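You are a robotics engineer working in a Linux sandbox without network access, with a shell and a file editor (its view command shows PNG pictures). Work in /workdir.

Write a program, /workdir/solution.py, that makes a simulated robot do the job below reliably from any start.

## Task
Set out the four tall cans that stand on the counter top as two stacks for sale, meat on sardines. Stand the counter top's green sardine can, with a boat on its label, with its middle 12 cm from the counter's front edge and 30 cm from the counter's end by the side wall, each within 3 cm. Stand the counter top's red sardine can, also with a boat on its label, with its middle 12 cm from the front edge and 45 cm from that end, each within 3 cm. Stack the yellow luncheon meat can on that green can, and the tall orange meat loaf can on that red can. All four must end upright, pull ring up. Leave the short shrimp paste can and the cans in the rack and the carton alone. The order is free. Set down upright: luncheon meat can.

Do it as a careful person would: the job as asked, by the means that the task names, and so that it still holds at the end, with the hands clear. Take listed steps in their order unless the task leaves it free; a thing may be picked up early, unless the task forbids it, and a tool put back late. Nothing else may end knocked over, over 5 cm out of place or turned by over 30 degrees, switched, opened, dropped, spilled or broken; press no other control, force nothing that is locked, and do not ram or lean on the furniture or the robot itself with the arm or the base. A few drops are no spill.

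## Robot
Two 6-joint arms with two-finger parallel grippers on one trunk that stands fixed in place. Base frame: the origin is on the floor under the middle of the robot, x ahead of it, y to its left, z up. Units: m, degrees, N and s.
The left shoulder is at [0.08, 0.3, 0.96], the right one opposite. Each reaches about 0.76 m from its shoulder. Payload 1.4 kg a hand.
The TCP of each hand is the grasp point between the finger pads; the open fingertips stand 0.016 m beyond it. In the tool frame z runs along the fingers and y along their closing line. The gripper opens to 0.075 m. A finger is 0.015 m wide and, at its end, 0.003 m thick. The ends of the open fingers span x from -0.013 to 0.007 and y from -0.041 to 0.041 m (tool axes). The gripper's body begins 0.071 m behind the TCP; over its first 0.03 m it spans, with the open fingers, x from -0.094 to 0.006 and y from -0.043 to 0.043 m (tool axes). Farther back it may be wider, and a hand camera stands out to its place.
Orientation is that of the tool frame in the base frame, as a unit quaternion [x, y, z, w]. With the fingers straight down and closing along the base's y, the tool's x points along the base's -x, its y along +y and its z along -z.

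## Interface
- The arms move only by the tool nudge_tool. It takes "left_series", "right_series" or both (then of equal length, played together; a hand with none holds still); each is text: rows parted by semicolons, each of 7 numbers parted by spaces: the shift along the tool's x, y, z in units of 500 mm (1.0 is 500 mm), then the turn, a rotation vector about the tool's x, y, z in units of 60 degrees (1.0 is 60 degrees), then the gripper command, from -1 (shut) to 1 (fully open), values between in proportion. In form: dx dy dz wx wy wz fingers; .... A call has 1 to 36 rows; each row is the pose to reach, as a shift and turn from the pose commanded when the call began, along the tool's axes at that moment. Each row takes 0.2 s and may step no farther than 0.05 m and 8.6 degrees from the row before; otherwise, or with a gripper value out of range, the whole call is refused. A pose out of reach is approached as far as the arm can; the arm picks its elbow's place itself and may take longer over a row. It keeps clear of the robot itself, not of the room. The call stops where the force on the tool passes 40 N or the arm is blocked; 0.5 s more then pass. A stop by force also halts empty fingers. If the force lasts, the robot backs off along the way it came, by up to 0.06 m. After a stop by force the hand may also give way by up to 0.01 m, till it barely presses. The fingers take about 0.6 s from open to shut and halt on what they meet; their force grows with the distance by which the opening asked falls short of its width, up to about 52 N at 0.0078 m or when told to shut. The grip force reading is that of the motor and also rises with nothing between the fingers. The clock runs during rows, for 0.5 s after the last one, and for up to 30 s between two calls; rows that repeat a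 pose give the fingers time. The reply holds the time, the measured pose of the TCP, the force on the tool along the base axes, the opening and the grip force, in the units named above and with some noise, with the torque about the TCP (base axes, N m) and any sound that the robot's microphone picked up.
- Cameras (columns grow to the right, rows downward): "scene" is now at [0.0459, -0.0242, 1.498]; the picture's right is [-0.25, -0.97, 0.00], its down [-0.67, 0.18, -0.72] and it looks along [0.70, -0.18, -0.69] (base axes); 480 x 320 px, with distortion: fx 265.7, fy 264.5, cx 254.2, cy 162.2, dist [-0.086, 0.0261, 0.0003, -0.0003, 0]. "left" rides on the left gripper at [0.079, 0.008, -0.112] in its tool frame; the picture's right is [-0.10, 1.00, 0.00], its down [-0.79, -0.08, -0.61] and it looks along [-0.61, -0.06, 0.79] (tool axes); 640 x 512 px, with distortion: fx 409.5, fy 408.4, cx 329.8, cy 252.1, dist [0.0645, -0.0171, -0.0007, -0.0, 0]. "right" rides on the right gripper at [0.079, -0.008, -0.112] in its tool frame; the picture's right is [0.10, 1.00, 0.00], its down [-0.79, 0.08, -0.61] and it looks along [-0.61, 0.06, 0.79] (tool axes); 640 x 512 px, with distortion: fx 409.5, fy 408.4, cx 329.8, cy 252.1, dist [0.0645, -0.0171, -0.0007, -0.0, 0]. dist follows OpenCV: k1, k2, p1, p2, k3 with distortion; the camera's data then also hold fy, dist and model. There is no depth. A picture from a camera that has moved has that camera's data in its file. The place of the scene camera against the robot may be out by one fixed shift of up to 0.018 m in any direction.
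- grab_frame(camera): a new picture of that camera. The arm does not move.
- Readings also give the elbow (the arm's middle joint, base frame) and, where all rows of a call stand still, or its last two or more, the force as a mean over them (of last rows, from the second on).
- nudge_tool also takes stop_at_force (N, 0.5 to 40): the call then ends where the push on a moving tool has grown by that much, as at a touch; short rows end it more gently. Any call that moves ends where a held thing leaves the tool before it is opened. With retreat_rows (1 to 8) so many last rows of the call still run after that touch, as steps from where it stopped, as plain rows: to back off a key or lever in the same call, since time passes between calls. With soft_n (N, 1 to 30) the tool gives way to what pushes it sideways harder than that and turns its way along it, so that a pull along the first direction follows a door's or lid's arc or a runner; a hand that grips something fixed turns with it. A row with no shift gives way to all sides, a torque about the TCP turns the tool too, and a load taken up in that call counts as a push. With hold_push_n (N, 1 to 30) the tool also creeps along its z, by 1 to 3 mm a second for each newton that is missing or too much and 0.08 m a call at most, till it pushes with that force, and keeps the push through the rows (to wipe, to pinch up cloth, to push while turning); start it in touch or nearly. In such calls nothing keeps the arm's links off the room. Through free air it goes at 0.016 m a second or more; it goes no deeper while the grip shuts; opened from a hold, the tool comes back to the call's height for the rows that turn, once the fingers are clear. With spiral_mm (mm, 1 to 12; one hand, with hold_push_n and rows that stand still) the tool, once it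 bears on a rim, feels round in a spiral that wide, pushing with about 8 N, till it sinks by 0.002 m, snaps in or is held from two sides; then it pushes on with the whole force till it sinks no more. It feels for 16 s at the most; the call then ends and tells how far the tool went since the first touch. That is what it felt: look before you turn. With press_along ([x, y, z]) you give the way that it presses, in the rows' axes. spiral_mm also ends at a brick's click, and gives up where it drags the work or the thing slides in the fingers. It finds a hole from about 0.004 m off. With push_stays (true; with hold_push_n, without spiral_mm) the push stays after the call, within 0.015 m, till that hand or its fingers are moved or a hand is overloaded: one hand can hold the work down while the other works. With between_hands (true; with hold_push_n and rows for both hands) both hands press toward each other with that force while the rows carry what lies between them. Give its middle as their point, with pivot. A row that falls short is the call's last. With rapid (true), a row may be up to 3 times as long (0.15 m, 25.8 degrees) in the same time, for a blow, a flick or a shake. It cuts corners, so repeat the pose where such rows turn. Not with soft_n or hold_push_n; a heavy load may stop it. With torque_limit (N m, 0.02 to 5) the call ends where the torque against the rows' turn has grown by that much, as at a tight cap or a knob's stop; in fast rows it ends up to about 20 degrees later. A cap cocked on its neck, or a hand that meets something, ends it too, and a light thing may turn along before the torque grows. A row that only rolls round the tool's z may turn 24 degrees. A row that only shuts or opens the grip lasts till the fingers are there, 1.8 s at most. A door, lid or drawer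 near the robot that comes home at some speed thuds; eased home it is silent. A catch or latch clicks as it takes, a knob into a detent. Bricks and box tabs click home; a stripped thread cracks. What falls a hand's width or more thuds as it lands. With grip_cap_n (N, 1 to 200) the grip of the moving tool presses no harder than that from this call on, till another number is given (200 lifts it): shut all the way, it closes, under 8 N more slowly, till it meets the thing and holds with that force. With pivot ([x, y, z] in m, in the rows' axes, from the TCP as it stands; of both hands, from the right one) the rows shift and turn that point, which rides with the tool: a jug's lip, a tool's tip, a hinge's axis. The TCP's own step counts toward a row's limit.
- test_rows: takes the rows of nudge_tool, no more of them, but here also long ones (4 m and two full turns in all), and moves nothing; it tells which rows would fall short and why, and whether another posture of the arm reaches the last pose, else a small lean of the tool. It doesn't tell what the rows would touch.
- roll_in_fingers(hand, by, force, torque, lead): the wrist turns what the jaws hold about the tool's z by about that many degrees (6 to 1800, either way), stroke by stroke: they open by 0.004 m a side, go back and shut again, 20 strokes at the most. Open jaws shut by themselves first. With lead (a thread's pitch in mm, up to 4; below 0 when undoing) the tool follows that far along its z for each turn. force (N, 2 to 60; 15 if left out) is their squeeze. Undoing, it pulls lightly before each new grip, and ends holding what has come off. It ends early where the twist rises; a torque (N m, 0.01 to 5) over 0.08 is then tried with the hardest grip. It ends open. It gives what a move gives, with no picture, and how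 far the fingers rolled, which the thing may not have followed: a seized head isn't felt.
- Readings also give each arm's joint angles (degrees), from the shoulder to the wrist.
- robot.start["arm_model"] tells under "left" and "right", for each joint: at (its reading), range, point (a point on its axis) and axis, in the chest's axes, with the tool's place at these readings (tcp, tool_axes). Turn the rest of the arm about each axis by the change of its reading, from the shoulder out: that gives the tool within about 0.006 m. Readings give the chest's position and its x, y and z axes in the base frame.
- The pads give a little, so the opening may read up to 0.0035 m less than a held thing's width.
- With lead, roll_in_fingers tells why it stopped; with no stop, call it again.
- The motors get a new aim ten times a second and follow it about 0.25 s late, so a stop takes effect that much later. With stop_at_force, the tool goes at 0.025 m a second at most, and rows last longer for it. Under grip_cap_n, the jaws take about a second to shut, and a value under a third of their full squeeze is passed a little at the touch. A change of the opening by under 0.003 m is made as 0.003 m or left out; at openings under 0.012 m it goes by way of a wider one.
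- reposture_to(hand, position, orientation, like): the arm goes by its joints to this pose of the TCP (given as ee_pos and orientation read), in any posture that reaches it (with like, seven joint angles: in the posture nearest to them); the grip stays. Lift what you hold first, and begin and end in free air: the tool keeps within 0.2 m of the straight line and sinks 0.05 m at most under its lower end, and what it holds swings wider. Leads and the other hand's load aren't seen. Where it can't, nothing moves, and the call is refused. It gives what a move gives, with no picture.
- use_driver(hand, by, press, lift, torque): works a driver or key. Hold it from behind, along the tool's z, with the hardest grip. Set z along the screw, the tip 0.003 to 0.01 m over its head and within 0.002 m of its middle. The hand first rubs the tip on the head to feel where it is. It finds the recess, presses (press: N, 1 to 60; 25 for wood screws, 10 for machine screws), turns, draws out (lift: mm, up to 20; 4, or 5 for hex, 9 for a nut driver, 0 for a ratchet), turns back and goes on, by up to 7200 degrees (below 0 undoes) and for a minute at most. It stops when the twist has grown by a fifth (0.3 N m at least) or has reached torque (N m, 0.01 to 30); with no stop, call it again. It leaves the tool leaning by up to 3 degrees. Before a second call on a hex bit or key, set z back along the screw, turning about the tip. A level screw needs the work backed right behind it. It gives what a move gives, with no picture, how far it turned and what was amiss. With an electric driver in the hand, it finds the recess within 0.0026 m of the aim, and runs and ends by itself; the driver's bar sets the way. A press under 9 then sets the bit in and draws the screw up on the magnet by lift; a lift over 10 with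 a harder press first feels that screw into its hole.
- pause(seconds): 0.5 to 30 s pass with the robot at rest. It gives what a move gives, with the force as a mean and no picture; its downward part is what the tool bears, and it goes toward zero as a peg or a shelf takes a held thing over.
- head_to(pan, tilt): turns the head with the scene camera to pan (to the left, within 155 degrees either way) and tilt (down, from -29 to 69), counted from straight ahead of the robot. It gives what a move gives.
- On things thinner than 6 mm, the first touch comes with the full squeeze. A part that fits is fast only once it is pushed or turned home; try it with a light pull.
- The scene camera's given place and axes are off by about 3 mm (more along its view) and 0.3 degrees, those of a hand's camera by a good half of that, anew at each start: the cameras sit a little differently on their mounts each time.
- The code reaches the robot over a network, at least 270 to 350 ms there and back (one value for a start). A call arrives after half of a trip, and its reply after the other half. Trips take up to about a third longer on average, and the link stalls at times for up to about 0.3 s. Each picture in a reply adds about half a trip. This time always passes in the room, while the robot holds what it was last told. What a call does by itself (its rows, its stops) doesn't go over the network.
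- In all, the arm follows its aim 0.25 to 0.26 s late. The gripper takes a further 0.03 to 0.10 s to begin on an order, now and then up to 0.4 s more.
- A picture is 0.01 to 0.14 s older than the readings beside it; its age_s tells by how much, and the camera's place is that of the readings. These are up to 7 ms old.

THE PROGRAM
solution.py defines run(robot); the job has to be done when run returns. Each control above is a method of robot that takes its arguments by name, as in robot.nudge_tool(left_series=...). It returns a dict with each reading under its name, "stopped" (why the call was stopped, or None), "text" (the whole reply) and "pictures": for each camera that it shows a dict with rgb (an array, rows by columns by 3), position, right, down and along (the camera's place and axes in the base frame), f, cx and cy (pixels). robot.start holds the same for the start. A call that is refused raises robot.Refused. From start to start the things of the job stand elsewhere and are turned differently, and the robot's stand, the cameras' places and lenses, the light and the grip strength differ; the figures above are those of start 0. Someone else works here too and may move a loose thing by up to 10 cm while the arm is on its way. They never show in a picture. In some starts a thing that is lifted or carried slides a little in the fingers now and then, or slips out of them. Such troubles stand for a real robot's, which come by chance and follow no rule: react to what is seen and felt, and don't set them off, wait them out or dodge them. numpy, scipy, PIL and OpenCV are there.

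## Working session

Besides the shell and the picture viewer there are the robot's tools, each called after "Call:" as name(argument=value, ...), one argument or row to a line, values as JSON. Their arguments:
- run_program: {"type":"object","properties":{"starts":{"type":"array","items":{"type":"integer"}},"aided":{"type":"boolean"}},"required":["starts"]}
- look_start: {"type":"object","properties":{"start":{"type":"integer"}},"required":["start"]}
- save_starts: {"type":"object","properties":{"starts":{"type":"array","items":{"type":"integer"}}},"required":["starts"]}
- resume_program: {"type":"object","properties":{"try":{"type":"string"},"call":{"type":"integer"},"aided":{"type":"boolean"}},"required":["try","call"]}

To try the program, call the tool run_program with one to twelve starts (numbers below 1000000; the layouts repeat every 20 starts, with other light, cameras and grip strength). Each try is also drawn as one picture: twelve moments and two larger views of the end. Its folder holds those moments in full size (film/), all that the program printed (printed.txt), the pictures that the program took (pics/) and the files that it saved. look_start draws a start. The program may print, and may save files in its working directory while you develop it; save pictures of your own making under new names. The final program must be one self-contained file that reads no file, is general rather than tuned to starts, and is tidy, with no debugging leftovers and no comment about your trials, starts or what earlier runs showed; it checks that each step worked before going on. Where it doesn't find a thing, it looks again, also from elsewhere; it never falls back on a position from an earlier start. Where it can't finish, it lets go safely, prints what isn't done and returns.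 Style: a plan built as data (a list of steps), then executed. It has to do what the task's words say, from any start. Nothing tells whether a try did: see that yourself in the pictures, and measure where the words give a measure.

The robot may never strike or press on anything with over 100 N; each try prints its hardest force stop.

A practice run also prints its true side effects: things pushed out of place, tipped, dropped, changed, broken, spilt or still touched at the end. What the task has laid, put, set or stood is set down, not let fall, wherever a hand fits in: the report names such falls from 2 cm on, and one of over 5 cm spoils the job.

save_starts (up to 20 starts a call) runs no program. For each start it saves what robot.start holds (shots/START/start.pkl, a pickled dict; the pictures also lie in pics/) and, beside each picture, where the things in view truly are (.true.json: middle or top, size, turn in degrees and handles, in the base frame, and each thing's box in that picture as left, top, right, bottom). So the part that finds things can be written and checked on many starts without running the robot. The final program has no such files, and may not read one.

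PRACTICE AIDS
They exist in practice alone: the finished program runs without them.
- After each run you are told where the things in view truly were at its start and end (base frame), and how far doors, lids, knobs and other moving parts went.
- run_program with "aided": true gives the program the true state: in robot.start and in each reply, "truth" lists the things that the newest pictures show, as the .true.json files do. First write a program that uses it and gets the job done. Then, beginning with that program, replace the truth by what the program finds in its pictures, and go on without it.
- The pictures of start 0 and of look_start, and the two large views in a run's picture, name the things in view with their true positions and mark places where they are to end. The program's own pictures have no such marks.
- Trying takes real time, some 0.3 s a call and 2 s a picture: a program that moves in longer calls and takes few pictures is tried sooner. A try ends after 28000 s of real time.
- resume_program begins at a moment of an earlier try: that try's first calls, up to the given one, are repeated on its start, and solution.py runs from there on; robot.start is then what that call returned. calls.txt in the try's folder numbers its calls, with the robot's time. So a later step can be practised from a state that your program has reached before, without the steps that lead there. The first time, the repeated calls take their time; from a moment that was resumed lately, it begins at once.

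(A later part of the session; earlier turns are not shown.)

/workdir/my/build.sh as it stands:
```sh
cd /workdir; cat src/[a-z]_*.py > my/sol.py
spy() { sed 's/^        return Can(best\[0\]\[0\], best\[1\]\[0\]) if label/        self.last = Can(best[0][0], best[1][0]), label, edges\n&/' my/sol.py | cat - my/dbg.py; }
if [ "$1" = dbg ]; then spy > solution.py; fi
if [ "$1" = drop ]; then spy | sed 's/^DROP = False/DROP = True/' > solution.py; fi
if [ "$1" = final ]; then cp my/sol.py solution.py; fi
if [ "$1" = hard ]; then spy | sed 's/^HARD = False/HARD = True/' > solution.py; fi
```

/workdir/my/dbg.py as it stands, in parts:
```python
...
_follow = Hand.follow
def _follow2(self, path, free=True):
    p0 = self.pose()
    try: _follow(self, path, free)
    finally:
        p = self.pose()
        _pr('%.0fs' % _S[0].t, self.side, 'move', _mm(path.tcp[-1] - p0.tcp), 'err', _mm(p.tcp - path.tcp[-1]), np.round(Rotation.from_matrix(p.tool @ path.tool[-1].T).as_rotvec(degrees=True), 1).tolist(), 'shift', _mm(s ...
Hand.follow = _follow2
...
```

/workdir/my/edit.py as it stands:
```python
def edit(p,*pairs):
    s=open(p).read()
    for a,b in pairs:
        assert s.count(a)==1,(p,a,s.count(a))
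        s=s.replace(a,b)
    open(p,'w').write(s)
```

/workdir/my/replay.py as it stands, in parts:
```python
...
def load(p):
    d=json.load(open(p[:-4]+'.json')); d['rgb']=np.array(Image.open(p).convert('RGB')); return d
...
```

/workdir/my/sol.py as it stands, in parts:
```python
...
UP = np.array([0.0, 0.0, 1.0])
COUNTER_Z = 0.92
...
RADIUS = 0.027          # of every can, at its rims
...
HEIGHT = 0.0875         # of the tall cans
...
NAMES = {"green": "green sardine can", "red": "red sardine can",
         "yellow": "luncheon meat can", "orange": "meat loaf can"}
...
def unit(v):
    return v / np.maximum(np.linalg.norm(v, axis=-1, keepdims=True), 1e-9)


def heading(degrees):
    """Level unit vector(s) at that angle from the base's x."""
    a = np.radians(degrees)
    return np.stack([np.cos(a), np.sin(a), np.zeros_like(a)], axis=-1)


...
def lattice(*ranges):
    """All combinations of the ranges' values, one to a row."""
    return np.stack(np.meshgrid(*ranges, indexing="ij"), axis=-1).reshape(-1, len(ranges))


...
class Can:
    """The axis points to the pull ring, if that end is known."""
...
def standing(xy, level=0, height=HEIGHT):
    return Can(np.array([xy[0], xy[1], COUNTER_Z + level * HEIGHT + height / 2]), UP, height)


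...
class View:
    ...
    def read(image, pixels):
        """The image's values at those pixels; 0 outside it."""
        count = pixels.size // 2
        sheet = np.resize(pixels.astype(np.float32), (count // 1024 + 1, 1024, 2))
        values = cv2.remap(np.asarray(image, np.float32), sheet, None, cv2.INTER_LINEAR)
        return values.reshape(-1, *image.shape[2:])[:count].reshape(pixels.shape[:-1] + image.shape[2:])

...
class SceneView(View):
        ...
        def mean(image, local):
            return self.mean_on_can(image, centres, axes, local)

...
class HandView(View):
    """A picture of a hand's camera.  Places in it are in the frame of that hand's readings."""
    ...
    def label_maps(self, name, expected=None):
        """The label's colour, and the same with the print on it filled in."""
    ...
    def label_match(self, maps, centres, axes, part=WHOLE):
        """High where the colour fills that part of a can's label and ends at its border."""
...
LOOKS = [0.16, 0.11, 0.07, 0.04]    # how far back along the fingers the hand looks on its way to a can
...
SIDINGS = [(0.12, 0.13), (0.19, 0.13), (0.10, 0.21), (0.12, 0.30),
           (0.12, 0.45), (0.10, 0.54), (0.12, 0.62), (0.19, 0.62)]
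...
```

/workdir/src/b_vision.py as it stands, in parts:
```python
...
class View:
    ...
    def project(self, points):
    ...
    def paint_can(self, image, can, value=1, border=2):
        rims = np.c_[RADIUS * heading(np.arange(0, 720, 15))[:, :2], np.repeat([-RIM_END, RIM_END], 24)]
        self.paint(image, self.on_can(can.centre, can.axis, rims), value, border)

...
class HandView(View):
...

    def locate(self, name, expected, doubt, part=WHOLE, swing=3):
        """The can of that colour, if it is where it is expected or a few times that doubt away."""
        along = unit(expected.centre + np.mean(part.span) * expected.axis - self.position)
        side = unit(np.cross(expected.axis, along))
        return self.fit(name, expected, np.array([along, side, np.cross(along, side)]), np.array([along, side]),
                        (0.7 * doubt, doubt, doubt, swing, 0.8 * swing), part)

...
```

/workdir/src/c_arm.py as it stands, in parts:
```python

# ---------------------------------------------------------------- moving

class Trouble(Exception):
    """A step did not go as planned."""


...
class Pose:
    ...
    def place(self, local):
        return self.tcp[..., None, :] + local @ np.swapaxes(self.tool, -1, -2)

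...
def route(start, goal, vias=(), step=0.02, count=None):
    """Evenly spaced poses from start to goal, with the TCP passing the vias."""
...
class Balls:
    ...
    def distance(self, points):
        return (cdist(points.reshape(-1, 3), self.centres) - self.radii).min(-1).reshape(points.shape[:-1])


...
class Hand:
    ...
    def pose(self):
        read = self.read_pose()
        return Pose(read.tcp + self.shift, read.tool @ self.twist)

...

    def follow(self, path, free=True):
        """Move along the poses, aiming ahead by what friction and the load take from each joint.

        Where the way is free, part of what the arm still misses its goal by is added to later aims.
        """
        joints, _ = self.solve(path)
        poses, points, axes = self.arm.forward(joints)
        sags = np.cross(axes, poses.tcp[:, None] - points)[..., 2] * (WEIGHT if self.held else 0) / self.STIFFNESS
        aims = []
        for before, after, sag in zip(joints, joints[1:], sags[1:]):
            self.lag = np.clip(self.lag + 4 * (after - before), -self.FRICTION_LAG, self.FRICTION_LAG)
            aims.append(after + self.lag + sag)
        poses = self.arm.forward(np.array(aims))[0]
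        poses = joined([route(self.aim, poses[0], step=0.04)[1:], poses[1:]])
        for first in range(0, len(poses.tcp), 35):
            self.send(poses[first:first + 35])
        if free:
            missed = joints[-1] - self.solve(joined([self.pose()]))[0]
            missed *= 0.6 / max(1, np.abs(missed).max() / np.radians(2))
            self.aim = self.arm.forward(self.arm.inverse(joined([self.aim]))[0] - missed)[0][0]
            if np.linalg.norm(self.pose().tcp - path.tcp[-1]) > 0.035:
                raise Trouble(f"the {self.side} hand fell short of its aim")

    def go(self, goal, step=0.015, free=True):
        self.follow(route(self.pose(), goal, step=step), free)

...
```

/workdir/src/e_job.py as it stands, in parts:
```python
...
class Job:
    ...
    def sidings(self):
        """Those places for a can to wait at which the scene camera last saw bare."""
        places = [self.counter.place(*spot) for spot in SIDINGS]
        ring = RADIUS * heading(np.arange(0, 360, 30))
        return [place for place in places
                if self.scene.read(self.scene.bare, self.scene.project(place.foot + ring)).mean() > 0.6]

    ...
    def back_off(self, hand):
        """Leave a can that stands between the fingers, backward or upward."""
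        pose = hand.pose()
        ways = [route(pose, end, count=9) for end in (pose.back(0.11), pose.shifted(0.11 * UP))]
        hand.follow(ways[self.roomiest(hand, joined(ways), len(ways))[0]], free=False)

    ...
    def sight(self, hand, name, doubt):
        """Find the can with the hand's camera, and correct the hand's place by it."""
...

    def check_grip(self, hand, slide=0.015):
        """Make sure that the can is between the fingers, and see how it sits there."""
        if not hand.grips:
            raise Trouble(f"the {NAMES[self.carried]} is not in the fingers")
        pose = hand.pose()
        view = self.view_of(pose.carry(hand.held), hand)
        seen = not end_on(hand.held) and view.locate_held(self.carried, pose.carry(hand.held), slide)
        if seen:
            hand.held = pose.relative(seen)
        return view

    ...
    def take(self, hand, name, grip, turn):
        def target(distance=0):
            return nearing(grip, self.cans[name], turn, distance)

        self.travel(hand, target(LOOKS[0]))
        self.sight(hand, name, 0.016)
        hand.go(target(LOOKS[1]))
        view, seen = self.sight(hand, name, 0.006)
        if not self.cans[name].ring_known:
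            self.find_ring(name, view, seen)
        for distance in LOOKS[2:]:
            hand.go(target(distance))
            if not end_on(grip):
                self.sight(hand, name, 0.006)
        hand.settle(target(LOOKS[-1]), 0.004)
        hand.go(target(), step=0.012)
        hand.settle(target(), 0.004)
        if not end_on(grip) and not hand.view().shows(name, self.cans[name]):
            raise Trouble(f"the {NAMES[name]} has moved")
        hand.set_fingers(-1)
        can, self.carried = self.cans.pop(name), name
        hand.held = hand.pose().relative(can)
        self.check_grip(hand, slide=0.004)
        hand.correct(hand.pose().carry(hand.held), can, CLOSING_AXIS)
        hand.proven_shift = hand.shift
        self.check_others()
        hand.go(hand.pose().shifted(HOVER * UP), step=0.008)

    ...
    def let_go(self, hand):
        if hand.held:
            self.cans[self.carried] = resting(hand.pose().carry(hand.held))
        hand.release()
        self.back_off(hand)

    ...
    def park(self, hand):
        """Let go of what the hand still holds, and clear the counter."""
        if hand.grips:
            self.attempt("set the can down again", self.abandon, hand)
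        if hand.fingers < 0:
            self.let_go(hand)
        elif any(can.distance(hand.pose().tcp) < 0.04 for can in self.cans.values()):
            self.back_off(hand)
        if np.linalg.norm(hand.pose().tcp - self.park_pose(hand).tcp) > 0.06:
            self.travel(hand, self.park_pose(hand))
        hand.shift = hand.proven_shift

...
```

```bash
cd /workdir && ls runs/*/log.pkl | wc -l; du -sh runs; grep -H "TRUE moved" runs/0{09,1,2}*/trace.txt | awk -F: '{print $1": "$2}' | cut -c1-150 | python3 -c "
import sys,re,numpy as np
for l in sys.stdin:
    v=re.findall(r'\[(.*?)\]',l); a,b=[np.array(eval('['+x+']')) for x in v[:2]]
    if np.linalg.norm(a-b)>20 and a[2]==b[2]: print(l.strip(), int(np.linalg.norm(a-b)))
"; sed -n 84,104p runs/026_start201/trace.txt | cut -c1-170
```

```text
69
8.3G	runs
runs/009_start14/trace.txt: 20s    TRUE moved green [529.0, -162.0, 964.0] -> [476.0, -122.0, 964.0] 0 66
runs/010_start21/trace.txt: 208s    TRUE moved orange [470.0, -25.0, 964.0] -> [446.0, -115.0, 964.0] 0 93
runs/010_start25/trace.txt: 391s    TRUE moved orange [466.0, -235.0, 964.0] -> [480.0, -320.0, 964.0] 0 86
runs/010_start34/trace.txt: 79s    TRUE moved red [551.0, 162.0, 964.0] -> [583.0, 100.0, 964.0] 0 69
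runs/010_start36/trace.txt: 28s    TRUE moved orange [614.0, 21.0, 964.0] -> [664.0, -7.0, 964.0] 0 57
runs/013_start34/trace.txt: 332s    TRUE moved orange [525.0, -17.0, 947.0] -> [504.0, 4.0, 947.0] 90 29
runs/014_start8/trace.txt: 26s    TRUE moved red [544.0, 185.0, 964.0] -> [476.0, 149.0, 964.0] 0 76
runs/014_start8/trace.txt: 26s    TRUE moved red [476.0, 149.0, 964.0] -> [455.0, 139.0, 964.0] 0 23
runs/016_start12/trace.txt: 150s    TRUE moved yellow [577.0, 35.0, 964.0] -> [602.0, -5.0, 964.0] 0 47
runs/016_start12/trace.txt: 150s    TRUE moved yellow [602.0, -5.0, 964.0] -> [613.0, -23.0, 964.0] 0 21
runs/016_start6/trace.txt: 30s    TRUE moved green [603.0, -104.0, 964.0] -> [548.0, -65.0, 964.0] 0 67
runs/017_start41/trace.txt: 199s    TRUE moved orange [535.0, 293.0, 964.0] -> [522.0, 239.0, 964.0] 0 55
runs/017_start45/trace.txt: 24s    TRUE moved green [548.0, -133.0, 964.0] -> [493.0, -137.0, 964.0] 0 55
runs/017_start56/trace.txt: 143s    TRUE moved red [510.0, 10.0, 964.0] -> [562.0, -17.0, 964.0] 0 58
runs/017_start56/trace.txt: 143s    TRUE moved red [562.0, -17.0, 964.0] -> [595.0, -34.0, 964.0] 0 37
runs/018_start18/trace.txt: 134s    TRUE moved yellow [465.0, 71.0, 964.0] -> [505.0, 26.0, 964.0] 0 60
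runs/018_start18/trace.txt: 134s    TRUE moved yellow [505.0, 26.0, 964.0] -> [525.0, 3.0, 964.0] 0 30
runs/018_start23/trace.txt: 79s    TRUE moved green [537.0, -115.0, 964.0] -> [540.0, -170.0, 964.0] 0 55
runs/018_start23/trace.txt: 79s    TRUE moved green [540.0, -170.0, 964.0] -> [543.0, -207.0, 964.0] 0 37
runs/026_start107/trace.txt: 100s    TRUE moved red [527.0, 131.0, 964.0] -> [503.0, 39.0, 964.0] 0 95
runs/026_start200/trace.txt: 35s    TRUE moved green [601.0, -169.0, 964.0] -> [653.0, -150.0, 964.0] 0 55
runs/026_start200/trace.txt: 35s    TRUE moved green [653.0, -150.0, 964.0] -> [685.0, -138.0, 964.0] 0 34
runs/026_start201/trace.txt: 182s    TRUE moved red [467.0, 126.0, 964.0] -> [471.0, 70.0, 964.0] 0 56
runs/026_start213/trace.txt: 75s    TRUE moved red [533.0, 129.0, 964.0] -> [492.0, 90.0, 964.0] 0 56
runs/026_start216/trace.txt: 144s    TRUE moved orange [515.0, -112.0, 964.0] -> [566.0, -92.0, 964.0] 0 54
174s left move [-174.4, 312.3, -86.6] err [-0.9, -0.4, 0.3] [0.0, -0.1, -0.3] shift [5.3, 19.7, -14.1] op 0.075 
GLANCE 0.0 unseen set() {'green': ([184.0, 234.2], 963), 'yellow': ([243.9, 321.5], 963), 'red': ([128.8, 449.5], 963), 'orange': ([144.4, 304.4], 963)}
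TAKE orange left az -45.0 pitch 55
182s    TRUE moved red [467.0, 126.0, 964.0] -> [471.0, 70.0, 964.0] 0
182s left move [86.4, -245.6, -76.1] err [2.6, 1.8, -1.1] [-0.3, -0.1, 0.3] shift [5.3, 19.7, -14.1] op 0.075 
  fit orange OK d [2.8, -3.4, -1.7] tilt [-1.6, -0.5] q 0.94 0.38 vs true [6.2, 7.7, -2.0] 0
185s left move [31.1, -37.9, -23.5] err [-0.2, 0.6, 1.4] [0.2, -0.0, -0.3] shift [3.3, 24.0, -12.5] op 0.075 
  fit orange OK d [-1.4, 0.3, 0.4] tilt [-0.8, 0.7] q 0.95 0.37 vs true [2.0, 11.4, 0.2] 0
188s    TRUE moved red [471.0, 70.0, 964.0] -> [475.0, 65.0, 965.0] 3
188s left move [24.3, -25.8, -19.3] err [7.5, -2.2, 17.3] [-1.7, -3.2, 0.3] shift [4.7, 23.8, -12.9] op 0.075 
  fit orange OK d [-1.9, -0.3, 0.1] tilt [-0.7, 0.7] q 0.95 0.37 vs true [1.5, 10.8, -0.2] 0
191s    TRUE moved red [475.0, 65.0, 965.0] -> [485.0, 49.0, 971.0] 26
191s left move [9.7, -17.2, -31.0] err [8.0, -7.5, 23.0] [-2.7, -4.4, -0.4] shift [6.6, 24.1, -13.0] op 0.075 
  fit orange OK d [1.3, -2.0, 0.6] tilt [-0.9, 0.6] q 0.91 0.37 vs true [4.7, 10.1, 0.4] 0
195s left move [-6.9, 5.4, -22.4] err [7.8, -7.9, 21.3] [-2.5, -3.8, -0.5] shift [5.4, 26.2, -13.6] op 0.075 
197s    TRUE moved red [487.0, 49.0, 971.0] -> [503.0, 37.0, 968.0] 50
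197s    TRUE moved orange [482.0, -17.0, 964.0] -> [483.0, -20.0, 964.0] 0
197s left move [17.7, -17.6, -39.6] err [13.2, -7.4, 33.6] [-3.4, -6.5, -0.0] shift [5.4, 26.2, -13.6] op 0.075 
TROUBLE move the meat loaf can the left hand fell short of its aim
200s    TRUE moved red [503.0, 37.0, 968.0] -> [515.0, 67.0, 947.0] 90
200s left move [0.0, 0.0, 110.0] err [-2.8, 2.7, -37.8] [3.9, 6.2, 0.3] shift [5.4, 26.2, -13.6] op 0.075 NF
```

```bash
cd /workdir && cat > my/mk_lane.py <<'EOF'
import sys,pickle,glob,numpy as np
out=[]
for p in sorted(glob.glob('runs/01[0-8]*/log.pkl')+glob.glob('runs/026*/log.pkl')):
    try: L=pickle.load(open(p,'rb'))
    except Exception as e: print(p,e); continue
    n=0
    for kind,f,_ in L:
        if kind!='fit' or f['opening']<0.07 or len(f['true'])<4 or not f['ok']: continue
        if f.get('part') and f['part'][1]!=(-1,1): continue
        d=np.linalg.norm(f['tcp']-f['found'][0])
        if not 0.06<d<0.19 or abs(f['args'][2][1]-0.025)<1e-6: continue
        g={k:f[k] for k in ('picture','tcp','tool','opening','name','expected','found','true','tilt','t')}; g['run']=p.split('/')[1]; g['d']=d
        out.append(g); n+=1
    print(p,n,flush=True)
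pickle.dump(out,open('my/laneset.pkl','wb')); print(len(out))
EOF
python3 my/mk_lane.py | tail -5; ls -la my/laneset.pkl; free -g
```

```text
runs/026_start202/log.pkl 19
runs/026_start213/log.pkl 19
runs/026_start216/log.pkl 23
runs/026_start217/log.pkl 21
1217
-rw-r--r-- 1 agent agent 1197786615 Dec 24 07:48 my/laneset.pkl
               total        used        free      shared  buff/cache   available
Mem:               3           0           2           0           1           3
Swap:              0           0           0
```

```bash
cd /workdir && sh my/build.sh && cat > my/t_intr.py <<'EOF'
import sys,pickle,time; sys.path.insert(0,'my')
from sol import *
D=pickle.load(open('my/laneset.pkl','rb'))
rng=np.random.default_rng(0)
res=[]
t0=time.time()
for i,f in enumerate(D):
    v=HandView(f['picture'],f['tcp'],f['tool'],f['opening'])
    seen=Can(*f['found']); name=f['name']; off=seen.centre-f['true'][name]
    ahead=unit(f['tool'][:,2]*[1,1,0]); side=np.cross(UP,ahead)
    g=lattice(np.arange(-0.20,0.04,0.007),np.arange(-0.084,0.085,0.007))
    g=g[np.linalg.norm(g,axis=1)>2*RADIUS]
    spots=np.r_[seen.centre[:2],COUNTER_Z+HEIGHT/2+off[2]]+g@np.array([ahead,side])
    for o in NAMES:
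        if o==name: continue
        c=f['true'][o]+off
        maps=v.label_maps(o); m=v.label_match(maps,spots,UP); k=np.argmax(m)
        there=v.label_match(maps,c+lattice(*[np.linspace(-0.021,0.021,7)]*2,[0]),UP).max()
        rel=np.array([(c-seen.centre)@ahead,(c-seen.centre)@side,c[2]-off[2]-COUNTER_Z])
        res.append((i,f['run'],f['t'],f['d'],name,o,m[k],there,g[k],rel,f['tilt'][o],np.linalg.norm((spots[k]-c)[:2])))
pickle.dump(res,open('my/intr.pkl','wb')); print(time.time()-t0)
EOF
OMP_NUM_THREADS=1 python3 my/t_intr.py
```

```text
182.95787072181702
```

```bash
cd /workdir && python3 - <<'EOF'
import pickle,numpy as np
R=pickle.load(open('my/intr.pkl','rb'))
print(len(R))
def show(r): print(r[0],r[1],'t%.0f d%.2f'%(r[2],r[3]),r[4],'other',r[5],'m %.2f there %.2f'%(r[6],r[7]),'spot',r[8].round(2),'rel',r[9].round(2),'tilt',r[10],'off %.3f'%r[11])
fa=[r for r in R if r[6]>0.4 and r[6]>r[7]+0.1]
print('candidates',len(fa))
for r in sorted(fa,key=lambda r:-(r[6]))[:50]: show(r)
print('--- 201')
for r in R:
    if r[1]=='026_start201' and 180<r[2]<195 and r[5]=='red': show(r)
EOF
```

```text
3651
candidates 5
576 016_start23 t389 d0.16 green other red m 0.87 there 0.75 spot [-0.07 -0.06] rel [-0.07 -0.06  0.04] tilt 0 off 0.007
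1079 026_start200 t357 d0.07 orange other red m 0.67 there 0.55 spot [-0.07 -0.06] rel [-0.1  -0.05  0.04] tilt 0 off 0.032
1192 026_start216 t292 d0.07 yellow other green m 0.62 there 0.47 spot [-0.07  0.08] rel [-0.1   0.06  0.04] tilt 0 off 0.038
209 013_start34 t290 d0.17 yellow other orange m 0.54 there 0.42 spot [-0.16  0.02] rel [-0.07  0.01  0.03] tilt 90 off 0.089
190 010_start36 t309 d0.11 orange other red m 0.48 there 0.32 spot [-0.09  0.08] rel [-0.14  0.07  0.04] tilt 0 off 0.054
--- 201
1092 026_start201 t182 d0.17 orange other red m 0.88 there 0.86 spot [-0.07  0.06] rel [-0.07  0.05  0.04] tilt 0 off 0.002
1093 026_start201 t185 d0.11 orange other red m 0.85 there 0.86 spot [-0.07  0.06] rel [-0.07  0.05  0.04] tilt 0 off 0.003
1094 026_start201 t188 d0.08 orange other red m 0.79 there 0.80 spot [-0.05  0.06] rel [-0.06  0.05  0.04] tilt 3 off 0.015
```

```bash
cd /workdir && cat > my/t_intr2.py <<'EOF'
import sys,pickle,time; sys.path.insert(0,'my')
from sol import *
D=pickle.load(open('my/laneset.pkl','rb')); R=pickle.load(open('my/intr.pkl','rb'))
rng=np.random.default_rng(0)
for r in R:
    i,run,t,d,name,o,m,there,g,rel,tilt,_=r
    if not(-0.2<rel[0]<0.04 and abs(rel[1])<0.084 and tilt<5 and rel[2]<0.06 and d>0.095): continue
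    f=D[i]; v=HandView(f['picture'],f['tcp'],f['tool'],f['opening'])
    seen=Can(*f['found']); off=seen.centre-f['true'][name]; maps=v.label_maps(o)
    th=[]
    for k in range(24):
        c=f['true'][o]+off+heading(15*k)*rng.uniform(0.05,0.10)
        th.append(v.label_match(maps,c+lattice(*[np.linspace(-0.014,0.014,5)]*2,[0]),UP).max())
    th=np.array(th)
    print(run,'d%.2f'%d,name,o,rel.round(2),'m %.2f'%m,'det %.2f'%np.mean(m>np.maximum(0.6,th+0.25)),'det2 %.2f'%np.mean(m>np.maximum(0.55,th+0.2)))
EOF
OMP_NUM_THREADS=1 python3 my/t_intr2.py | awk '{print}' | head -120
```

```text
010_start25 d0.17 green orange [-0.11 -0.08  0.04] m 0.53 det 0.00 det2 0.00
010_start25 d0.11 green orange [-0.11 -0.08  0.04] m 0.38 det 0.00 det2 0.00
010_start25 d0.16 yellow red [-0.13 -0.07  0.04] m 0.76 det 0.96 det2 1.00
010_start25 d0.11 yellow red [-0.13 -0.07  0.04] m 0.34 det 0.00 det2 0.00
010_start36 d0.16 orange red [0.04 0.08 0.04] m 0.71 det 0.96 det2 0.96
010_start36 d0.17 yellow green [ 0.   -0.    0.04] m 0.01 det 0.00 det2 0.00
010_start36 d0.11 yellow green [ 0.   -0.    0.04] m 0.03 det 0.00 det2 0.00
010_start36 d0.17 orange green [-0.17 -0.06  0.04] m 0.21 det 0.00 det2 0.00
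010_start36 d0.17 orange red [-0.14  0.07  0.04] m 0.57 det 0.00 det2 0.88
010_start36 d0.11 orange green [-0.17 -0.06  0.04] m 0.20 det 0.00 det2 0.00
010_start36 d0.11 orange red [-0.14  0.07  0.04] m 0.48 det 0.00 det2 0.00
010_start36 d0.18 orange green [-0.14  0.08  0.04] m 0.51 det 0.00 det2 0.00
010_start36 d0.11 orange green [-0.14  0.08  0.04] m 0.58 det 0.00 det2 0.79
013_start34 d0.17 yellow red [-0.17  0.07  0.04] m 0.46 det 0.00 det2 0.00
013_start34 d0.11 yellow red [-0.17  0.07  0.04] m 0.01 det 0.00 det2 0.00
014_start8 d0.17 yellow red [-0.17 -0.08  0.04] m 0.33 det 0.00 det2 0.00
014_start8 d0.11 yellow red [-0.16 -0.08  0.04] m 0.19 det 0.00 det2 0.00
014_start8 d0.17 orange green [-0.06  0.04  0.04] m 0.67 det 1.00 det2 1.00
014_start8 d0.17 orange yellow [-0.15  0.03  0.04] m 0.13 det 0.00 det2 0.00
014_start8 d0.11 orange green [-0.07  0.03  0.04] m 0.55 det 0.00 det2 1.00
014_start8 d0.11 orange yellow [-0.15  0.    0.04] m 0.11 det 0.00 det2 0.00
014_start8 d0.17 orange green [-0.06  0.05  0.04] m 0.58 det 0.00 det2 1.00
014_start8 d0.17 orange yellow [-0.15  0.03  0.04] m 0.09 det 0.00 det2 0.00
014_start8 d0.12 orange green [-0.07  0.03  0.04] m 0.58 det 0.00 det2 1.00
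014_start8 d0.12 orange yellow [-0.15  0.    0.04] m 0.12 det 0.00 det2 0.00
014_start8 d0.17 orange green [-0.06  0.04  0.04] m 0.61 det 1.00 det2 1.00
014_start8 d0.17 orange yellow [-0.15  0.03  0.04] m 0.13 det 0.00 det2 0.00
014_start8 d0.11 orange green [-0.07  0.03  0.04] m 0.54 det 0.00 det2 0.00
014_start8 d0.11 orange yellow [-0.15 -0.    0.04] m 0.14 det 0.00 det2 0.00
014_start8 d0.17 orange green [-0.06  0.04  0.04] m 0.56 det 0.00 det2 1.00
014_start8 d0.17 orange yellow [-0.15  0.03  0.04] m 0.12 det 0.00 det2 0.00
014_start8 d0.11 orange green [-0.07  0.03  0.04] m 0.58 det 0.00 det2 1.00
014_start8 d0.11 orange yellow [-0.15  0.    0.04] m 0.12 det 0.00 det2 0.00
014_start8 d0.17 orange green [-0.03 -0.07  0.04] m 0.75 det 0.96 det2 1.00
014_start8 d0.12 orange green [-0.04 -0.07  0.04] m 0.75 det 1.00 det2 1.00
014_start8 d0.17 orange green [-0.02 -0.07  0.04] m 0.78 det 0.96 det2 0.96
014_start8 d0.12 orange green [-0.03 -0.07  0.04] m 0.77 det 1.00 det2 1.00
015_start3 d0.17 yellow red [-0.15 -0.08  0.04] m 0.60 det 0.88 det2 0.92
015_start3 d0.11 yellow red [-0.15 -0.08  0.04] m 0.10 det 0.00 det2 0.00
016_start23 d0.17 yellow green [-0.09 -0.07  0.04] m 0.61 det 0.96 det2 0.96
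016_start23 d0.11 yellow green [-0.09 -0.07  0.04] m 0.63 det 1.00 det2 1.00
016_start23 d0.16 green red [-0.07 -0.06  0.04] m 0.88 det 1.00 det2 1.00
016_start23 d0.16 green red [-0.07 -0.06  0.04] m 0.87 det 0.92 det2 1.00
016_start23 d0.16 green red [-0.07 -0.06  0.04] m 0.86 det 1.00 det2 1.00
016_start23 d0.16 yellow green [-0.    0.    0.04] m 0.05 det 0.00 det2 0.00
016_start23 d0.11 yellow green [-0.    0.    0.04] m 0.03 det 0.00 det2 0.00
016_start6 d0.16 yellow orange [-0.11  0.08  0.04] m 0.60 det 0.83 det2 0.88
016_start6 d0.11 yellow orange [-0.11  0.08  0.04] m 0.62 det 0.83 det2 0.83
017_start41 d0.15 orange green [-0.14 -0.08  0.04] m 0.30 det 0.00 det2 0.00
017_start41 d0.11 orange green [-0.14 -0.08  0.04] m 0.14 det 0.00 det2 0.00
017_start45 d0.16 yellow red [-0.13 -0.07  0.04] m 0.65 det 0.92 det2 0.92
017_start45 d0.12 yellow red [-0.13 -0.07  0.04] m 0.43 det 0.00 det2 0.00
017_start45 d0.16 green orange [-0.07 -0.06  0.04] m 0.67 det 0.79 det2 0.88
017_start45 d0.16 green orange [-0.07 -0.06  0.04] m 0.68 det 0.92 det2 0.96
017_start45 d0.16 green orange [-0.07 -0.06  0.04] m 0.68 det 1.00 det2 1.00
017_start45 d0.16 green orange [-0.07 -0.06  0.04] m 0.68 det 0.83 det2 0.88
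017_start53 d0.16 green orange [-0.07 -0.06  0.04] m 0.75 det 0.92 det2 0.92
017_start53 d0.16 green orange [-0.07 -0.06  0.04] m 0.75 det 0.96 det2 0.96
017_start56 d0.17 orange red [0.04 0.08 0.04] m 0.67 det 1.00 det2 1.00
017_start56 d0.11 orange red [0.03 0.08 0.04] m 0.68 det 0.96 det2 0.96
017_start56 d0.17 yellow green [-0.1   0.07  0.04] m 0.70 det 1.00 det2 1.00
017_start56 d0.11 yellow green [-0.1   0.07  0.04] m 0.71 det 1.00 det2 1.00
018_start12 d0.16 orange red [-0.17  0.07  0.04] m 0.08 det 0.00 det2 0.00
018_start12 d0.11 orange red [-0.17  0.07  0.04] m 0.13 det 0.00 det2 0.00
018_start18 d0.16 green red [-0.07 -0.06  0.04] m 0.78 det 0.96 det2 0.96
018_start18 d0.16 green red [-0.07 -0.06  0.04] m 0.79 det 0.96 det2 0.96
018_start18 d0.16 green red [-0.07 -0.06  0.04] m 0.76 det 0.96 det2 1.00
018_start18 d0.16 green red [-0.07 -0.06  0.04] m 0.75 det 1.00 det2 1.00
018_start18 d0.16 yellow green [-0.    0.    0.04] m 0.00 det 0.00 det2 0.00
018_start18 d0.11 yellow green [-0.    0.    0.04] m 0.07 det 0.00 det2 0.00
026_start200 d0.16 orange red [-0.09 -0.05  0.04] m 0.79 det 1.00 det2 1.00
026_start200 d0.11 orange red [-0.09 -0.05  0.04] m 0.75 det 1.00 det2 1.00
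026_start201 d0.17 orange red [-0.07  0.05  0.04] m 0.88 det 1.00 det2 1.00
026_start201 d0.11 orange red [-0.07  0.05  0.04] m 0.85 det 1.00 det2 1.00
026_start201 d0.16 yellow red [-0.17 -0.08  0.04] m 0.27 det 0.00 det2 0.00
026_start213 d0.16 yellow green [-0.1   0.06  0.04] m 0.64 det 0.96 det2 1.00
026_start213 d0.11 yellow green [-0.1   0.06  0.04] m 0.58 det 0.00 det2 0.96
026_start216 d0.16 orange red [0.04 0.08 0.04] m 0.70 det 0.92 det2 0.96
026_start216 d0.11 orange red [0.04 0.08 0.04] m 0.71 det 1.00 det2 1.00
026_start216 d0.17 yellow green [-0.1   0.06  0.04] m 0.69 det 1.00 det2 1.00
026_start216 d0.11 yellow green [-0.1   0.06  0.04] m 0.70 det 1.00 det2 1.00
026_start217 d0.18 orange red [-0.   -0.    0.04] m 0.26 det 0.00 det2 0.00
026_start217 d0.18 orange red [-0.   -0.    0.04] m 0.27 det 0.00 det2 0.00
```

```bash
cd /workdir && python3 - <<'EOF'
import glob,re,numpy as np
E=[]
for p in sorted(glob.glob('runs/01[4-8]*/trace.txt')+glob.glob('runs/026*/trace.txt')):
    lines=open(p).read().split('\n'); ctx=''
    for i,l in enumerate(lines):
        if l.startswith(('TAKE','PUT','FINGERS','TROUBLE','GLANCE')): ctx=l[:28]
        if ' move [' in l and 'err' in l and not l.rstrip().endswith('NF'):
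            v=[np.array(eval('['+x+']')) for x in re.findall(r'\[(.*?)\]',l)]
            if i+1<len(lines) and 'TROUBLE' in lines[i+1] and 'stopped' in lines[i+1]: continue
            E.append((np.linalg.norm(v[1]),np.linalg.norm(v[0]),p.split('/')[1],l[:110],ctx))
e=np.array([x[0] for x in E]); print(len(e),np.percentile(e,[50,90,99,99.5,99.9]))
for x in sorted(E,key=lambda x:-x[0])[:32]: print('%.0f %.0f'%x[:2],x[2],x[3],'|',x[4])
EOF
```

```text
2743 [ 1.94422221  4.29627743 16.35046023 26.20485641 52.33069514]
56 111 014_start8 292s right move [-48.2, -49.1, 87.2] err [47.5, 18.7, 22.8] [5.7, -13.8, -0.3] shift [-11.1, 6.9, 2.6] op 0.07 | TROUBLE move the meat loaf c
53 111 014_start8 318s right move [-48.0, -48.2, 87.8] err [44.9, 18.3, 20.4] [5.6, -12.9, -0.2] shift [-11.1, 5.4, 3.0] op 0.07 | TROUBLE move the meat loaf c
52 111 014_start8 375s right move [-48.7, -49.1, 86.9] err [47.3, 19.4, 11.6] [5.3, -12.3, 0.1] shift [-15.4, 3.4, 5.6] op 0.075 | TROUBLE move the meat loaf c
52 111 014_start8 347s right move [-48.3, -48.8, 87.3] err [46.0, 19.7, 15.2] [5.5, -13.1, -0.1] shift [-15.0, 2.0, 5.4] op 0.07 | TROUBLE move the meat loaf c
41 90 016_start6 135s left move [0.0, 0.0, 90.0] err [-27.7, 13.2, -26.8] [-0.7, -1.1, -0.0] shift [8.2, 23.9, -13.7] op 0.0523 | PUT yellow [121.9, 296.8] [0
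40 90 016_start6 202s left move [0.0, 0.0, 90.0] err [-25.4, 10.9, -29.4] [-0.5, -0.1, 0.5] shift [6.9, 21.7, -13.2] op 0.0519  | PUT yellow [122.2, 296.8] [0
37 47 026_start201 197s left move [17.7, -17.6, -39.6] err [13.2, -7.4, 33.6] [-3.4, -6.5, -0.0] shift [5.4, 26.2, -13.6] op 0.07 | TAKE orange left az -45.0 pi
35 110 015_start8 298s right move [0.0, 0.0, 110.0] err [33.3, -0.3, 12.1] [-0.6, -15.3, -0.6] shift [-10.6, 5.6, -0.2] op 0.075 | FINGERS 1 yellow [532.0, -24
34 20 018_start18 419s left move [20.0, -1.1, 0.0] err [-13.0, 1.5, -31.1] [0.3, 3.0, 0.3] shift [6.1, 10.6, -18.6] op 0.0528  | PUT orange [126.1, 451.0] [0
33 90 016_start6 322s left move [0.0, 0.0, 90.0] err [-8.3, 2.9, -31.5] [0.2, 1.3, 0.5] shift [12.5, 19.6, -12.3] op 0.0523  | PUT yellow [121.5, 296.8] [0
31 90 018_start23 169s left move [0.0, 0.0, 90.0] err [-18.0, 2.5, -25.0] [-0.5, 0.3, 0.8] shift [-6.2, 12.9, 5.9] op 0.0525  | PUT orange [127.6, 439.3] [0
30 90 015_start3 229s left move [0.0, 0.0, 90.0] err [-22.0, 6.9, -18.7] [-1.9, -1.3, 1.0] shift [-3.8, 15.2, 3.0] op 0.0514  | PUT yellow [132.5, 305.9] [0
30 90 014_start3 172s left move [0.0, 0.0, 90.0] err [-16.5, 1.7, -24.4] [-0.7, -0.1, 0.8] shift [-1.6, 18.6, 4.3] op 0.0522  | PUT orange [122.2, 441.1] [0
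28 113 017_start56 182s left move [-89.4, 67.5, 12.3] err [12.0, -5.8, 24.6] [-3.0, -5.8, -0.3] shift [-14.5, 7.0, 13.7] op 0.052 | PUT red [120.0, 450.0] [0. 0
25 37 026_start201 191s left move [9.7, -17.2, -31.0] err [8.0, -7.5, 23.0] [-2.7, -4.4, -0.4] shift [6.6, 24.1, -13.0] op 0.075  | TAKE orange left az -45.0 pi
24 24 026_start201 195s left move [-6.9, 5.4, -22.4] err [7.8, -7.9, 21.3] [-2.5, -3.8, -0.5] shift [5.4, 26.2, -13.6] op 0.075  | TAKE orange left az -45.0 pi
22 90 016_start23 163s left move [0.0, 0.0, 90.0] err [-18.2, 2.6, -11.7] [-0.6, -0.8, 0.7] shift [-5.2, 12.5, 6.3] op 0.0525  | PUT orange [123.0, 445.4] [0
21 20 016_start35 164s left move [19.9, -1.5, 0.0] err [-12.1, 2.4, -16.7] [-0.0, 0.9, 0.1] shift [-7.1, -2.7, 3.7] op 0.0519  | PUT orange [123.4, 443.0] [0
20 220 026_start201 219s left move [152.0, -135.7, -83.6] err [-8.8, 5.7, -16.7] [3.4, 5.3, 0.4] shift [5.3, 19.7, -14.1] op 0.075 | TAKE red left az 7.5 pitch -
19 20 015_start15 169s left move [19.9, -1.8, 0.0] err [-10.8, 2.8, -15.8] [-0.1, 0.5, 0.2] shift [18.8, 9.1, 2.4] op 0.0517  | PUT orange [124.6, 445.8] [0
19 57 026_start201 222s left move [28.4, -43.7, -23.3] err [-8.4, 4.5, -16.8] [2.2, 4.1, 0.2] shift [3.4, 17.8, -0.4] op 0.075  | TAKE red left az 7.5 pitch -
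19 40 026_start201 188s left move [24.3, -25.8, -19.3] err [7.5, -2.2, 17.3] [-1.7, -3.2, 0.3] shift [4.7, 23.8, -12.9] op 0.075  | TAKE orange left az -45.0 pi
18 81 016_start6 211s left move [-1.7, 1.5, -81.0] err [2.8, -1.7, -18.2] [0.8, 1.7, 0.2] shift [6.9, 21.7, -13.2] op 0.0519  | PUT yellow [202.7, 330.0] [0
17 20 014_start2 273s left move [1.2, -20.0, 0.0] err [-5.7, 8.1, -14.3] [0.4, -0.1, -0.0] shift [11.0, -4.0, -3.5] op 0.0526  | PUT orange [125.0, 445.8] [0
17 32 014_start8 499s left move [27.2, -6.9, -15.9] err [4.0, -5.4, 15.8] [-2.0, -2.3, -0.2] shift [4.5, 23.0, -13.1] op 0.075  | TAKE orange left az 22.5 pit
17 90 015_start8 162s right move [0.0, 0.0, 90.0] err [-11.3, -2.9, -12.4] [0.8, -1.1, -0.6] shift [-11.1, 8.9, 1.7] op 0.0524  | PUT yellow [123.9, 306.3] [0
17 110 015_start8 554s right move [0.0, 0.0, 110.0] err [3.9, 1.4, 16.5] [0.1, -0.2, 0.1] shift [-11.2, 11.2, -0.2] op 0.075  | FINGERS 1 yellow [467.0, -71
16 20 018_start35 154s left move [19.9, -1.7, 0.0] err [-11.0, 2.6, -12.0] [-0.2, -0.3, 0.0] shift [-6.9, -2.3, 3.3] op 0.0521  | PUT orange [123.5, 445.0] [0
16 20 014_start8 192s left move [20.0, -1.4, 0.0] err [-11.8, 1.8, 10.9] [-1.2, -3.2, 0.3] shift [-0.1, 10.7, -10.1] op 0.0522  | PUT orange [125.0, 448.4] [0
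16 17 014_start8 500s left move [-4.0, 5.4, -15.8] err [5.7, -3.9, 14.5] [-2.0, -2.4, 0.1] shift [4.5, 23.0, -13.1] op 0.075  | TAKE orange left az 22.5 pit
16 90 016_start12 192s right move [0.0, 0.0, 90.0] err [-9.2, -5.0, -11.8] [0.5, -0.8, 0.0] shift [21.0, -3.1, 6.0] op 0.0511  | PUT yellow [122.8, 309.7] [0
15 24 016_start6 132s left move [0.0, 0.0, 24.0] err [-1.4, -0.8, -15.2] [0.8, 1.7, -0.1] shift [8.2, 23.9, -13.7] op 0.0523  | FINGERS -1 yellow [645.0, -8
```

```bash
cd /workdir && python3 - <<'EOF'
import glob,re,numpy as np
E=[]
for p in sorted(glob.glob('runs/01[0-8]*/trace.txt')+glob.glob('runs/02*/trace.txt')):
    lines=open(p).read().split('\n'); ctx=''
    for i,l in enumerate(lines):
        if l.startswith(('TAKE','PUT','FINGERS','TROUBLE','GLANCE')): ctx=l[:28]
        if ' move [' in l and 'err' in l and not l.rstrip().endswith('NF') and 'op 0.07' in l and not ctx.startswith('FINGERS 1'):
            v=[np.array(eval('['+x+']')) for x in re.findall(r'\[(.*?)\]',l)]
            if i+1<len(lines) and 'TROUBLE' in lines[i+1] and 'stopped' in lines[i+1]: continue
            E.append((np.linalg.norm(v[1]),np.linalg.norm(v[0]),p.split('/')[1],l[:110],ctx))
e=np.array([x[0] for x in E]); print(len(e),np.percentile(e,[50,90,99,99.5,99.9]))
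for x in sorted(E,key=lambda x:-x[0])[:32]: print('%.0f %.0f'%x[:2],x[2],x[3][:75],'|',x[4])
EOF
```

```text
2117 [ 1.7691806   3.68021522  8.64753867 16.52656785 52.40888398]
56 111 014_start8 292s right move [-48.2, -49.1, 87.2] err [47.5, 18.7, 22.8] [5.7, -13.8, -0 | TROUBLE move the meat loaf c
53 111 014_start8 318s right move [-48.0, -48.2, 87.8] err [44.9, 18.3, 20.4] [5.6, -12.9, -0 | TROUBLE move the meat loaf c
52 111 014_start8 375s right move [-48.7, -49.1, 86.9] err [47.3, 19.4, 11.6] [5.3, -12.3, 0. | TROUBLE move the meat loaf c
52 111 014_start8 347s right move [-48.3, -48.8, 87.3] err [46.0, 19.7, 15.2] [5.5, -13.1, -0 | TROUBLE move the meat loaf c
37 47 026_start201 197s left move [17.7, -17.6, -39.6] err [13.2, -7.4, 33.6] [-3.4, -6.5, -0. | TAKE orange left az -45.0 pi
25 37 026_start201 191s left move [9.7, -17.2, -31.0] err [8.0, -7.5, 23.0] [-2.7, -4.4, -0.4] | TAKE orange left az -45.0 pi
24 24 026_start201 195s left move [-6.9, 5.4, -22.4] err [7.8, -7.9, 21.3] [-2.5, -3.8, -0.5]  | TAKE orange left az -45.0 pi
20 220 026_start201 219s left move [152.0, -135.7, -83.6] err [-8.8, 5.7, -16.7] [3.4, 5.3, 0.4 | TAKE red left az 7.5 pitch -
19 57 026_start201 222s left move [28.4, -43.7, -23.3] err [-8.4, 4.5, -16.8] [2.2, 4.1, 0.2]  | TAKE red left az 7.5 pitch -
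19 40 026_start201 188s left move [24.3, -25.8, -19.3] err [7.5, -2.2, 17.3] [-1.7, -3.2, 0.3] | TAKE orange left az -45.0 pi
17 32 014_start8 499s left move [27.2, -6.9, -15.9] err [4.0, -5.4, 15.8] [-2.0, -2.3, -0.2] | TAKE orange left az 22.5 pit
16 17 014_start8 500s left move [-4.0, 5.4, -15.8] err [5.7, -3.9, 14.5] [-2.0, -2.4, 0.1] s | TAKE orange left az 22.5 pit
12 5 016_start6 121s left move [-3.2, 2.5, -2.3] err [-2.3, 2.4, -11.9] [0.9, 1.7, 0.0] shi | TAKE yellow left az -37.5 pi
12 5 017_start56 38s right move [-1.8, -4.2, 0.2] err [-1.0, 0.3, -11.9] [-0.5, 1.3, 0.1] sh | GLANCE 0.008 unseen set() {}
12 5 010_start36 319s right move [-2.2, -4.0, -0.6] err [-2.0, 0.1, -11.6] [-0.8, 1.2, -0.1] | TAKE orange right az 15.0 pi
12 96 016_start23 897s left move [20.1, -20.6, -91.5] err [4.4, -1.2, 10.6] [-0.3, -0.2, 0.3] | TAKE green left az -30.0 pit
11 437 016_start12 248s right move [100.2, 419.8, -70.5] err [1.0, 2.5, 10.5] [1.0, -1.1, -0.2 | PUT orange [126.9, 445.7] [0
11 50 026_start201 479s left move [15.1, -40.9, -23.9] err [1.3, -0.9, -10.7] [0.1, 1.4, -0.0] | TAKE yellow left az -75.0 pi
11 284 026_start107 329s right move [259.2, 75.8, -88.3] err [9.9, -3.9, 1.4] [-0.5, -2.6, -0.2 | TAKE yellow right az 75.0 pi
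10 8 016_start6 61s left move [-3.4, 5.0, -5.7] err [0.1, -0.5, -9.8] [0.4, 0.8, -0.0] shif | GLANCE 0.008 unseen set() {}
9 37 017_start56 40s right move [32.1, 17.7, -6.5] err [2.1, -1.0, 8.4] [0.2, -1.1, -0.3] sh | GLANCE 0.008 unseen set() {}
9 269 026_start201 227s left move [-160.7, 176.3, 124.5] err [-1.3, -0.3, 8.6] [1.6, 1.5, -0.3 | TROUBLE move the red sardine
8 238 017_start57 130s left move [211.3, -77.0, -77.5] err [-0.2, -1.6, 8.2] [0.0, -0.7, -0.2 | TAKE orange left az -67.5 pi
8 5 026_start201 488s left move [0.2, -4.1, -2.2] err [3.4, -1.1, 7.3] [-0.5, -1.1, -0.2] sh | TAKE yellow left az -75.0 pi
8 261 026_start201 240s left move [111.1, -220.5, -83.1] err [-1.9, 1.9, -7.6] [0.9, 1.8, 0.4] | TAKE orange left az -60.0 pi
8 37 014_start2 485s right move [10.2, 34.6, -9.2] err [0.5, -0.1, 8.0] [-0.1, -0.7, 0.1] s | TAKE yellow right az 75.0 pi
8 32 010_start36 387s right move [8.3, 28.7, -10.5] err [0.8, -0.6, 7.9] [0.2, -0.9, -0.2] s | TAKE orange right az 75.0 pi
7 41 018_start18 509s left move [17.4, -34.0, -16.2] err [2.8, 0.2, 6.9] [-0.5, -0.9, 0.2] s | TAKE yellow left az -60.0 pi
7 31 026_start200 289s left move [10.5, -27.8, -8.3] err [1.4, -0.2, 7.2] [-0.0, -1.1, -0.0]  | TAKE orange left az -67.5 pi
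7 4 013_start34 686s left move [-2.5, 0.8, 3.4] err [-3.5, 0.5, -6.2] [-0.1, 1.8, 0.3] shif | TAKE orange left az -15.0 pi
7 406 026_start201 204s left move [-197.6, 352.5, 43.4] err [-0.9, -0.9, 7.0] [4.0, 6.1, 0.2]  | TROUBLE move the meat loaf c
7 7 017_start54 272s right move [-3.8, -0.8, -5.3] err [-0.6, -1.6, -6.9] [-0.4, 0.4, -0.1] | TAKE yellow right az 67.5 pi
```

```bash
cd /workdir && python3 - <<'EOF'
import sys; sys.path.insert(0,'my')
from edit import edit
edit('src/c_arm.py',
('''    def follow(self, path, free=True):
        """Move along the poses, aiming ahead by what friction and the load take from each joint.

        Where the way is free, part of what the arm still misses its goal by is added to later aims.
        """''','''    def follow(self, path, slack=SLACK):
        """Move along the poses, aiming ahead by what friction and the load take from each joint.

        A hand that ends farther off its goal than the slack has met something; part of a smaller miss is added to
        later aims.  With a slack of None the hand is meant to touch things.
        """'''),
('''        if free:
            missed = joints[-1]''','''        if slack:
            if np.linalg.norm(self.pose().tcp - path.tcp[-1]) > slack:
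                raise Trouble(f"the {self.side} hand fell short of its aim")
            missed = joints[-1]'''),
('''            if np.linalg.norm(self.pose().tcp - path.tcp[-1]) > 0.035:
                raise Trouble(f"the {self.side} hand fell short of its aim")

    def go(self, goal, step=0.015, free=True):
        self.follow(route(self.pose(), goal, step=step), free)''','''
    def go(self, goal, step=0.015, slack=SLACK):
        self.follow(route(self.pose(), goal, step=step), slack)'''),
('''# ---------------------------------------------------------------- moving
''','''# ---------------------------------------------------------------- moving

SLACK, NEAR_SLACK = 0.035, 0.015    # how far a hand may miss its goal in the open, and as it nears a can

'''))
for p in ('src/c_arm.py','src/e_job.py'):
    s=open(p).read(); print(p,s.count('free=False')); open(p,'w').write(s.replace('free=False','slack=None'))
edit('src/b_vision.py',
('''    def locate(self, name, expected, doubt''','''    def strayed(self, name, expected, spots):
        """Whether that can shows standing at one of these spots, and clearly less well where it is expected."""
        maps = self.label_maps(name)
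        there = expected.centre + lattice(*[np.linspace(-0.021, 0.021, 7)] * 2, [0])
        match = self.label_match(maps, spots, UP)
        if match.max() > max(0.55, self.label_match(maps, there, expected.axis).max() + 0.2):
            return standing(spots[np.argmax(match)])
        return None

    def locate(self, name, expected, doubt'''))
edit('src/b_vision.py',('''        """Whether that can shows standing at one of these spots, and clearly less well where it is expected."""''','''        """That can, if it shows standing at one of these spots and clearly less well where it is expected."""'''))
edit('src/e_job.py',
('''    def check_grip(self, hand, slide''','''    def check_lane(self, hand, name):
        """Make sure that no other can has been put in the hand's way to this one."""
        view = hand.view()
        ahead = unit(view.tool[:, 2] * [1, 1, 0])
        lane = lattice(np.linspace(-0.18, 0.04, 33), np.linspace(-0.084, 0.084, 25)) @ [ahead, np.cross(UP, ahead)]
        spots = standing(self.cans[name].centre).centre + lane
        for other in [other for other in NAMES if other != name and other in self.cans]:
            room = np.min([can.distance(spots) for key, can in self.cans.items() if key != other], axis=0)
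            strayed = view.strayed(other, self.cans[other], spots[room > RADIUS])
            if strayed:
                self.cans[other] = strayed
                raise Trouble(f"the {NAMES[other]} has come in the way")

    def check_grip(self, hand, slide'''),
('''        self.sight(hand, name, 0.016)
        hand.go(target(LOOKS[1]))
        view, seen = self.sight(hand, name, 0.006)
''','''        self.sight(hand, name, 0.016)
        self.check_lane(hand, name)
        hand.go(target(LOOKS[1]), slack=NEAR_SLACK)
        view, seen = self.sight(hand, name, 0.006)
        self.check_lane(hand, name)
'''),
('''            hand.go(target(distance))
''','''            hand.go(target(distance), slack=NEAR_SLACK)
'''),
('''        hand.go(target(), step=0.012)
''','''        hand.go(target(), step=0.012, slack=NEAR_SLACK)
'''),
('''        elif any(can.distance(hand.pose().tcp) < 0.04 for can in self.cans.values()):
            self.back_off(hand)''','''        elif tcp[2] < COUNTER_Z + HEIGHT + 0.025 or any(can.distance(tcp) < 0.04 for can in self.cans.values()):
            self.back_off(hand)'''),
('''        if hand.fingers < 0:
            self.let_go(hand)
        elif''','''        tcp = hand.pose().tcp
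        if hand.fingers < 0:
            self.let_go(hand)
        elif'''),
('''        """Those places for a can to wait at which the scene camera last saw bare."""
        places = [self.counter.place(*spot) for spot in SIDINGS]
        ring = RADIUS * heading(np.arange(0, 360, 30))
        return [place for place in places
                if self.scene.read(self.scene.bare, self.scene.project(place.foot + ring)).mean() > 0.6]''',
'''        """Those places for a can to wait at which the scene camera last saw bare, but for the cans that are known."""
        places = [self.counter.place(*spot) for spot in SIDINGS]
        ring, bare = RADIUS * heading(np.arange(0, 360, 30)), self.scene.bare.copy()
        for can in self.cans.values():
            self.scene.paint_can(bare, can)
        return [place for place in places if self.scene.read(bare, self.scene.project(place.foot + ring)).mean() > 0.6]'''))
edit('my/dbg.py',
('def _follow2(self, path, free=True):','def _follow2(self, path, slack=SLACK):'),
('try: _follow(self, path, free)','try: _follow(self, path, slack)'),
("'' if free else 'NF'","'' if slack else 'NF'"))
EOF
sh my/build.sh; OMP_NUM_THREADS=1 python3 my/t_202.py
```

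```text
src/c_arm.py 2
src/e_job.py 4
short [ 0.7 -0.   0.9] [0. 0. 1.] True
red [0.5 0.  1. ] [0. 0. 1.] True
orange [0.5 0.  1.1] [0. 0. 1.] True
green [ 0.5 -0.1  1. ] [0. 0. 1.] True
yellow [ 0.6 -0.1  0.9] [0.9 0.5 0. ] False
[[0.12, 0.13], [0.19, 0.13], [0.1, 0.21], [0.12, 0.3], [0.12, 0.45], [0.1, 0.54], [0.12, 0.62], [0.19, 0.62]]
left (135, 0) [-30.] [0.] {'red': [63.3], 'orange': [77.0], 'green': [83.4], 'counter': [53.9]}
left (-45, 0) [] [] {}
left (122, 0) [] [] {}
left (-58, 0) [] [] {}
right (135, 0) [-30.  -22.5 -15.   -7.5   0.    7.5  15.   22.5] [0.3 0.3 0.2 0.2 0.2 0.1 0.1 0. ] {'red': [63.3, 59.2, 25.2, 0.0, 0.0, 0.0, 0.0, 0.0], 'orange': [77.0, 76.0, 66.5, 28.2, 0.0, 0.0, 0.0, 0.0], 'green': [83.4, 78.3, 72.8, 67.0, 61.4, 56.1, 51.1, 46.7], 'counter': [53.9, 3.0, 1.5, 0.5, 0.0, 0.5, 1.5, 3.0]}
right (-45, 0) [] [] {}
right (122, 0) [] [] {}
right (-58, 0) [] [] {}
[20.0, 20.0]
green -> [0.1 0.1] 1.3 right
green -> [0.2 0.1] 1.3 right
    bed [0.1 0.2] [0. 1. 0.] 3.3 (20, [0.1, 0.21]) 22.8
    bed [0.1 0.3] [0. 1. 0.] 2.6 (20, [0.1, 0.21]) 39.8
green -> [0.1 0.2] 1.1 right
green -> [0.1 0.3] 1.0 right
green -> [0.1 0.5] 20 None
green -> [0.1 0.5] 1.4 left
    bed [0.1 0.2] [0. 1. 0.] 2.2 (20, [0.1, 0.21]) 24.0
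    bed [0.1 0.3] [0. 1. 0.] 2.1 (20, [0.1, 0.21]) 39.8
green -> [0.1 0.6] 1.5 left
    bed [0.1 0.2] [0. 1. 0.] 2.2 (20, [0.1, 0.21]) 23.7
    bed [0.1 0.3] [0. 1. 0.] 2.1 (20, [0.1, 0.21]) 39.8
green -> [0.2 0.6] 1.5 left
    bed [0.1 0.2] [0. 1. 0.] 2.2 (20, [0.1, 0.21]) 27.7
    bed [0.1 0.3] [0. 1. 0.] 2.1 (20, [0.1, 0.21]) 39.8
 2 left 20.0 4s
```

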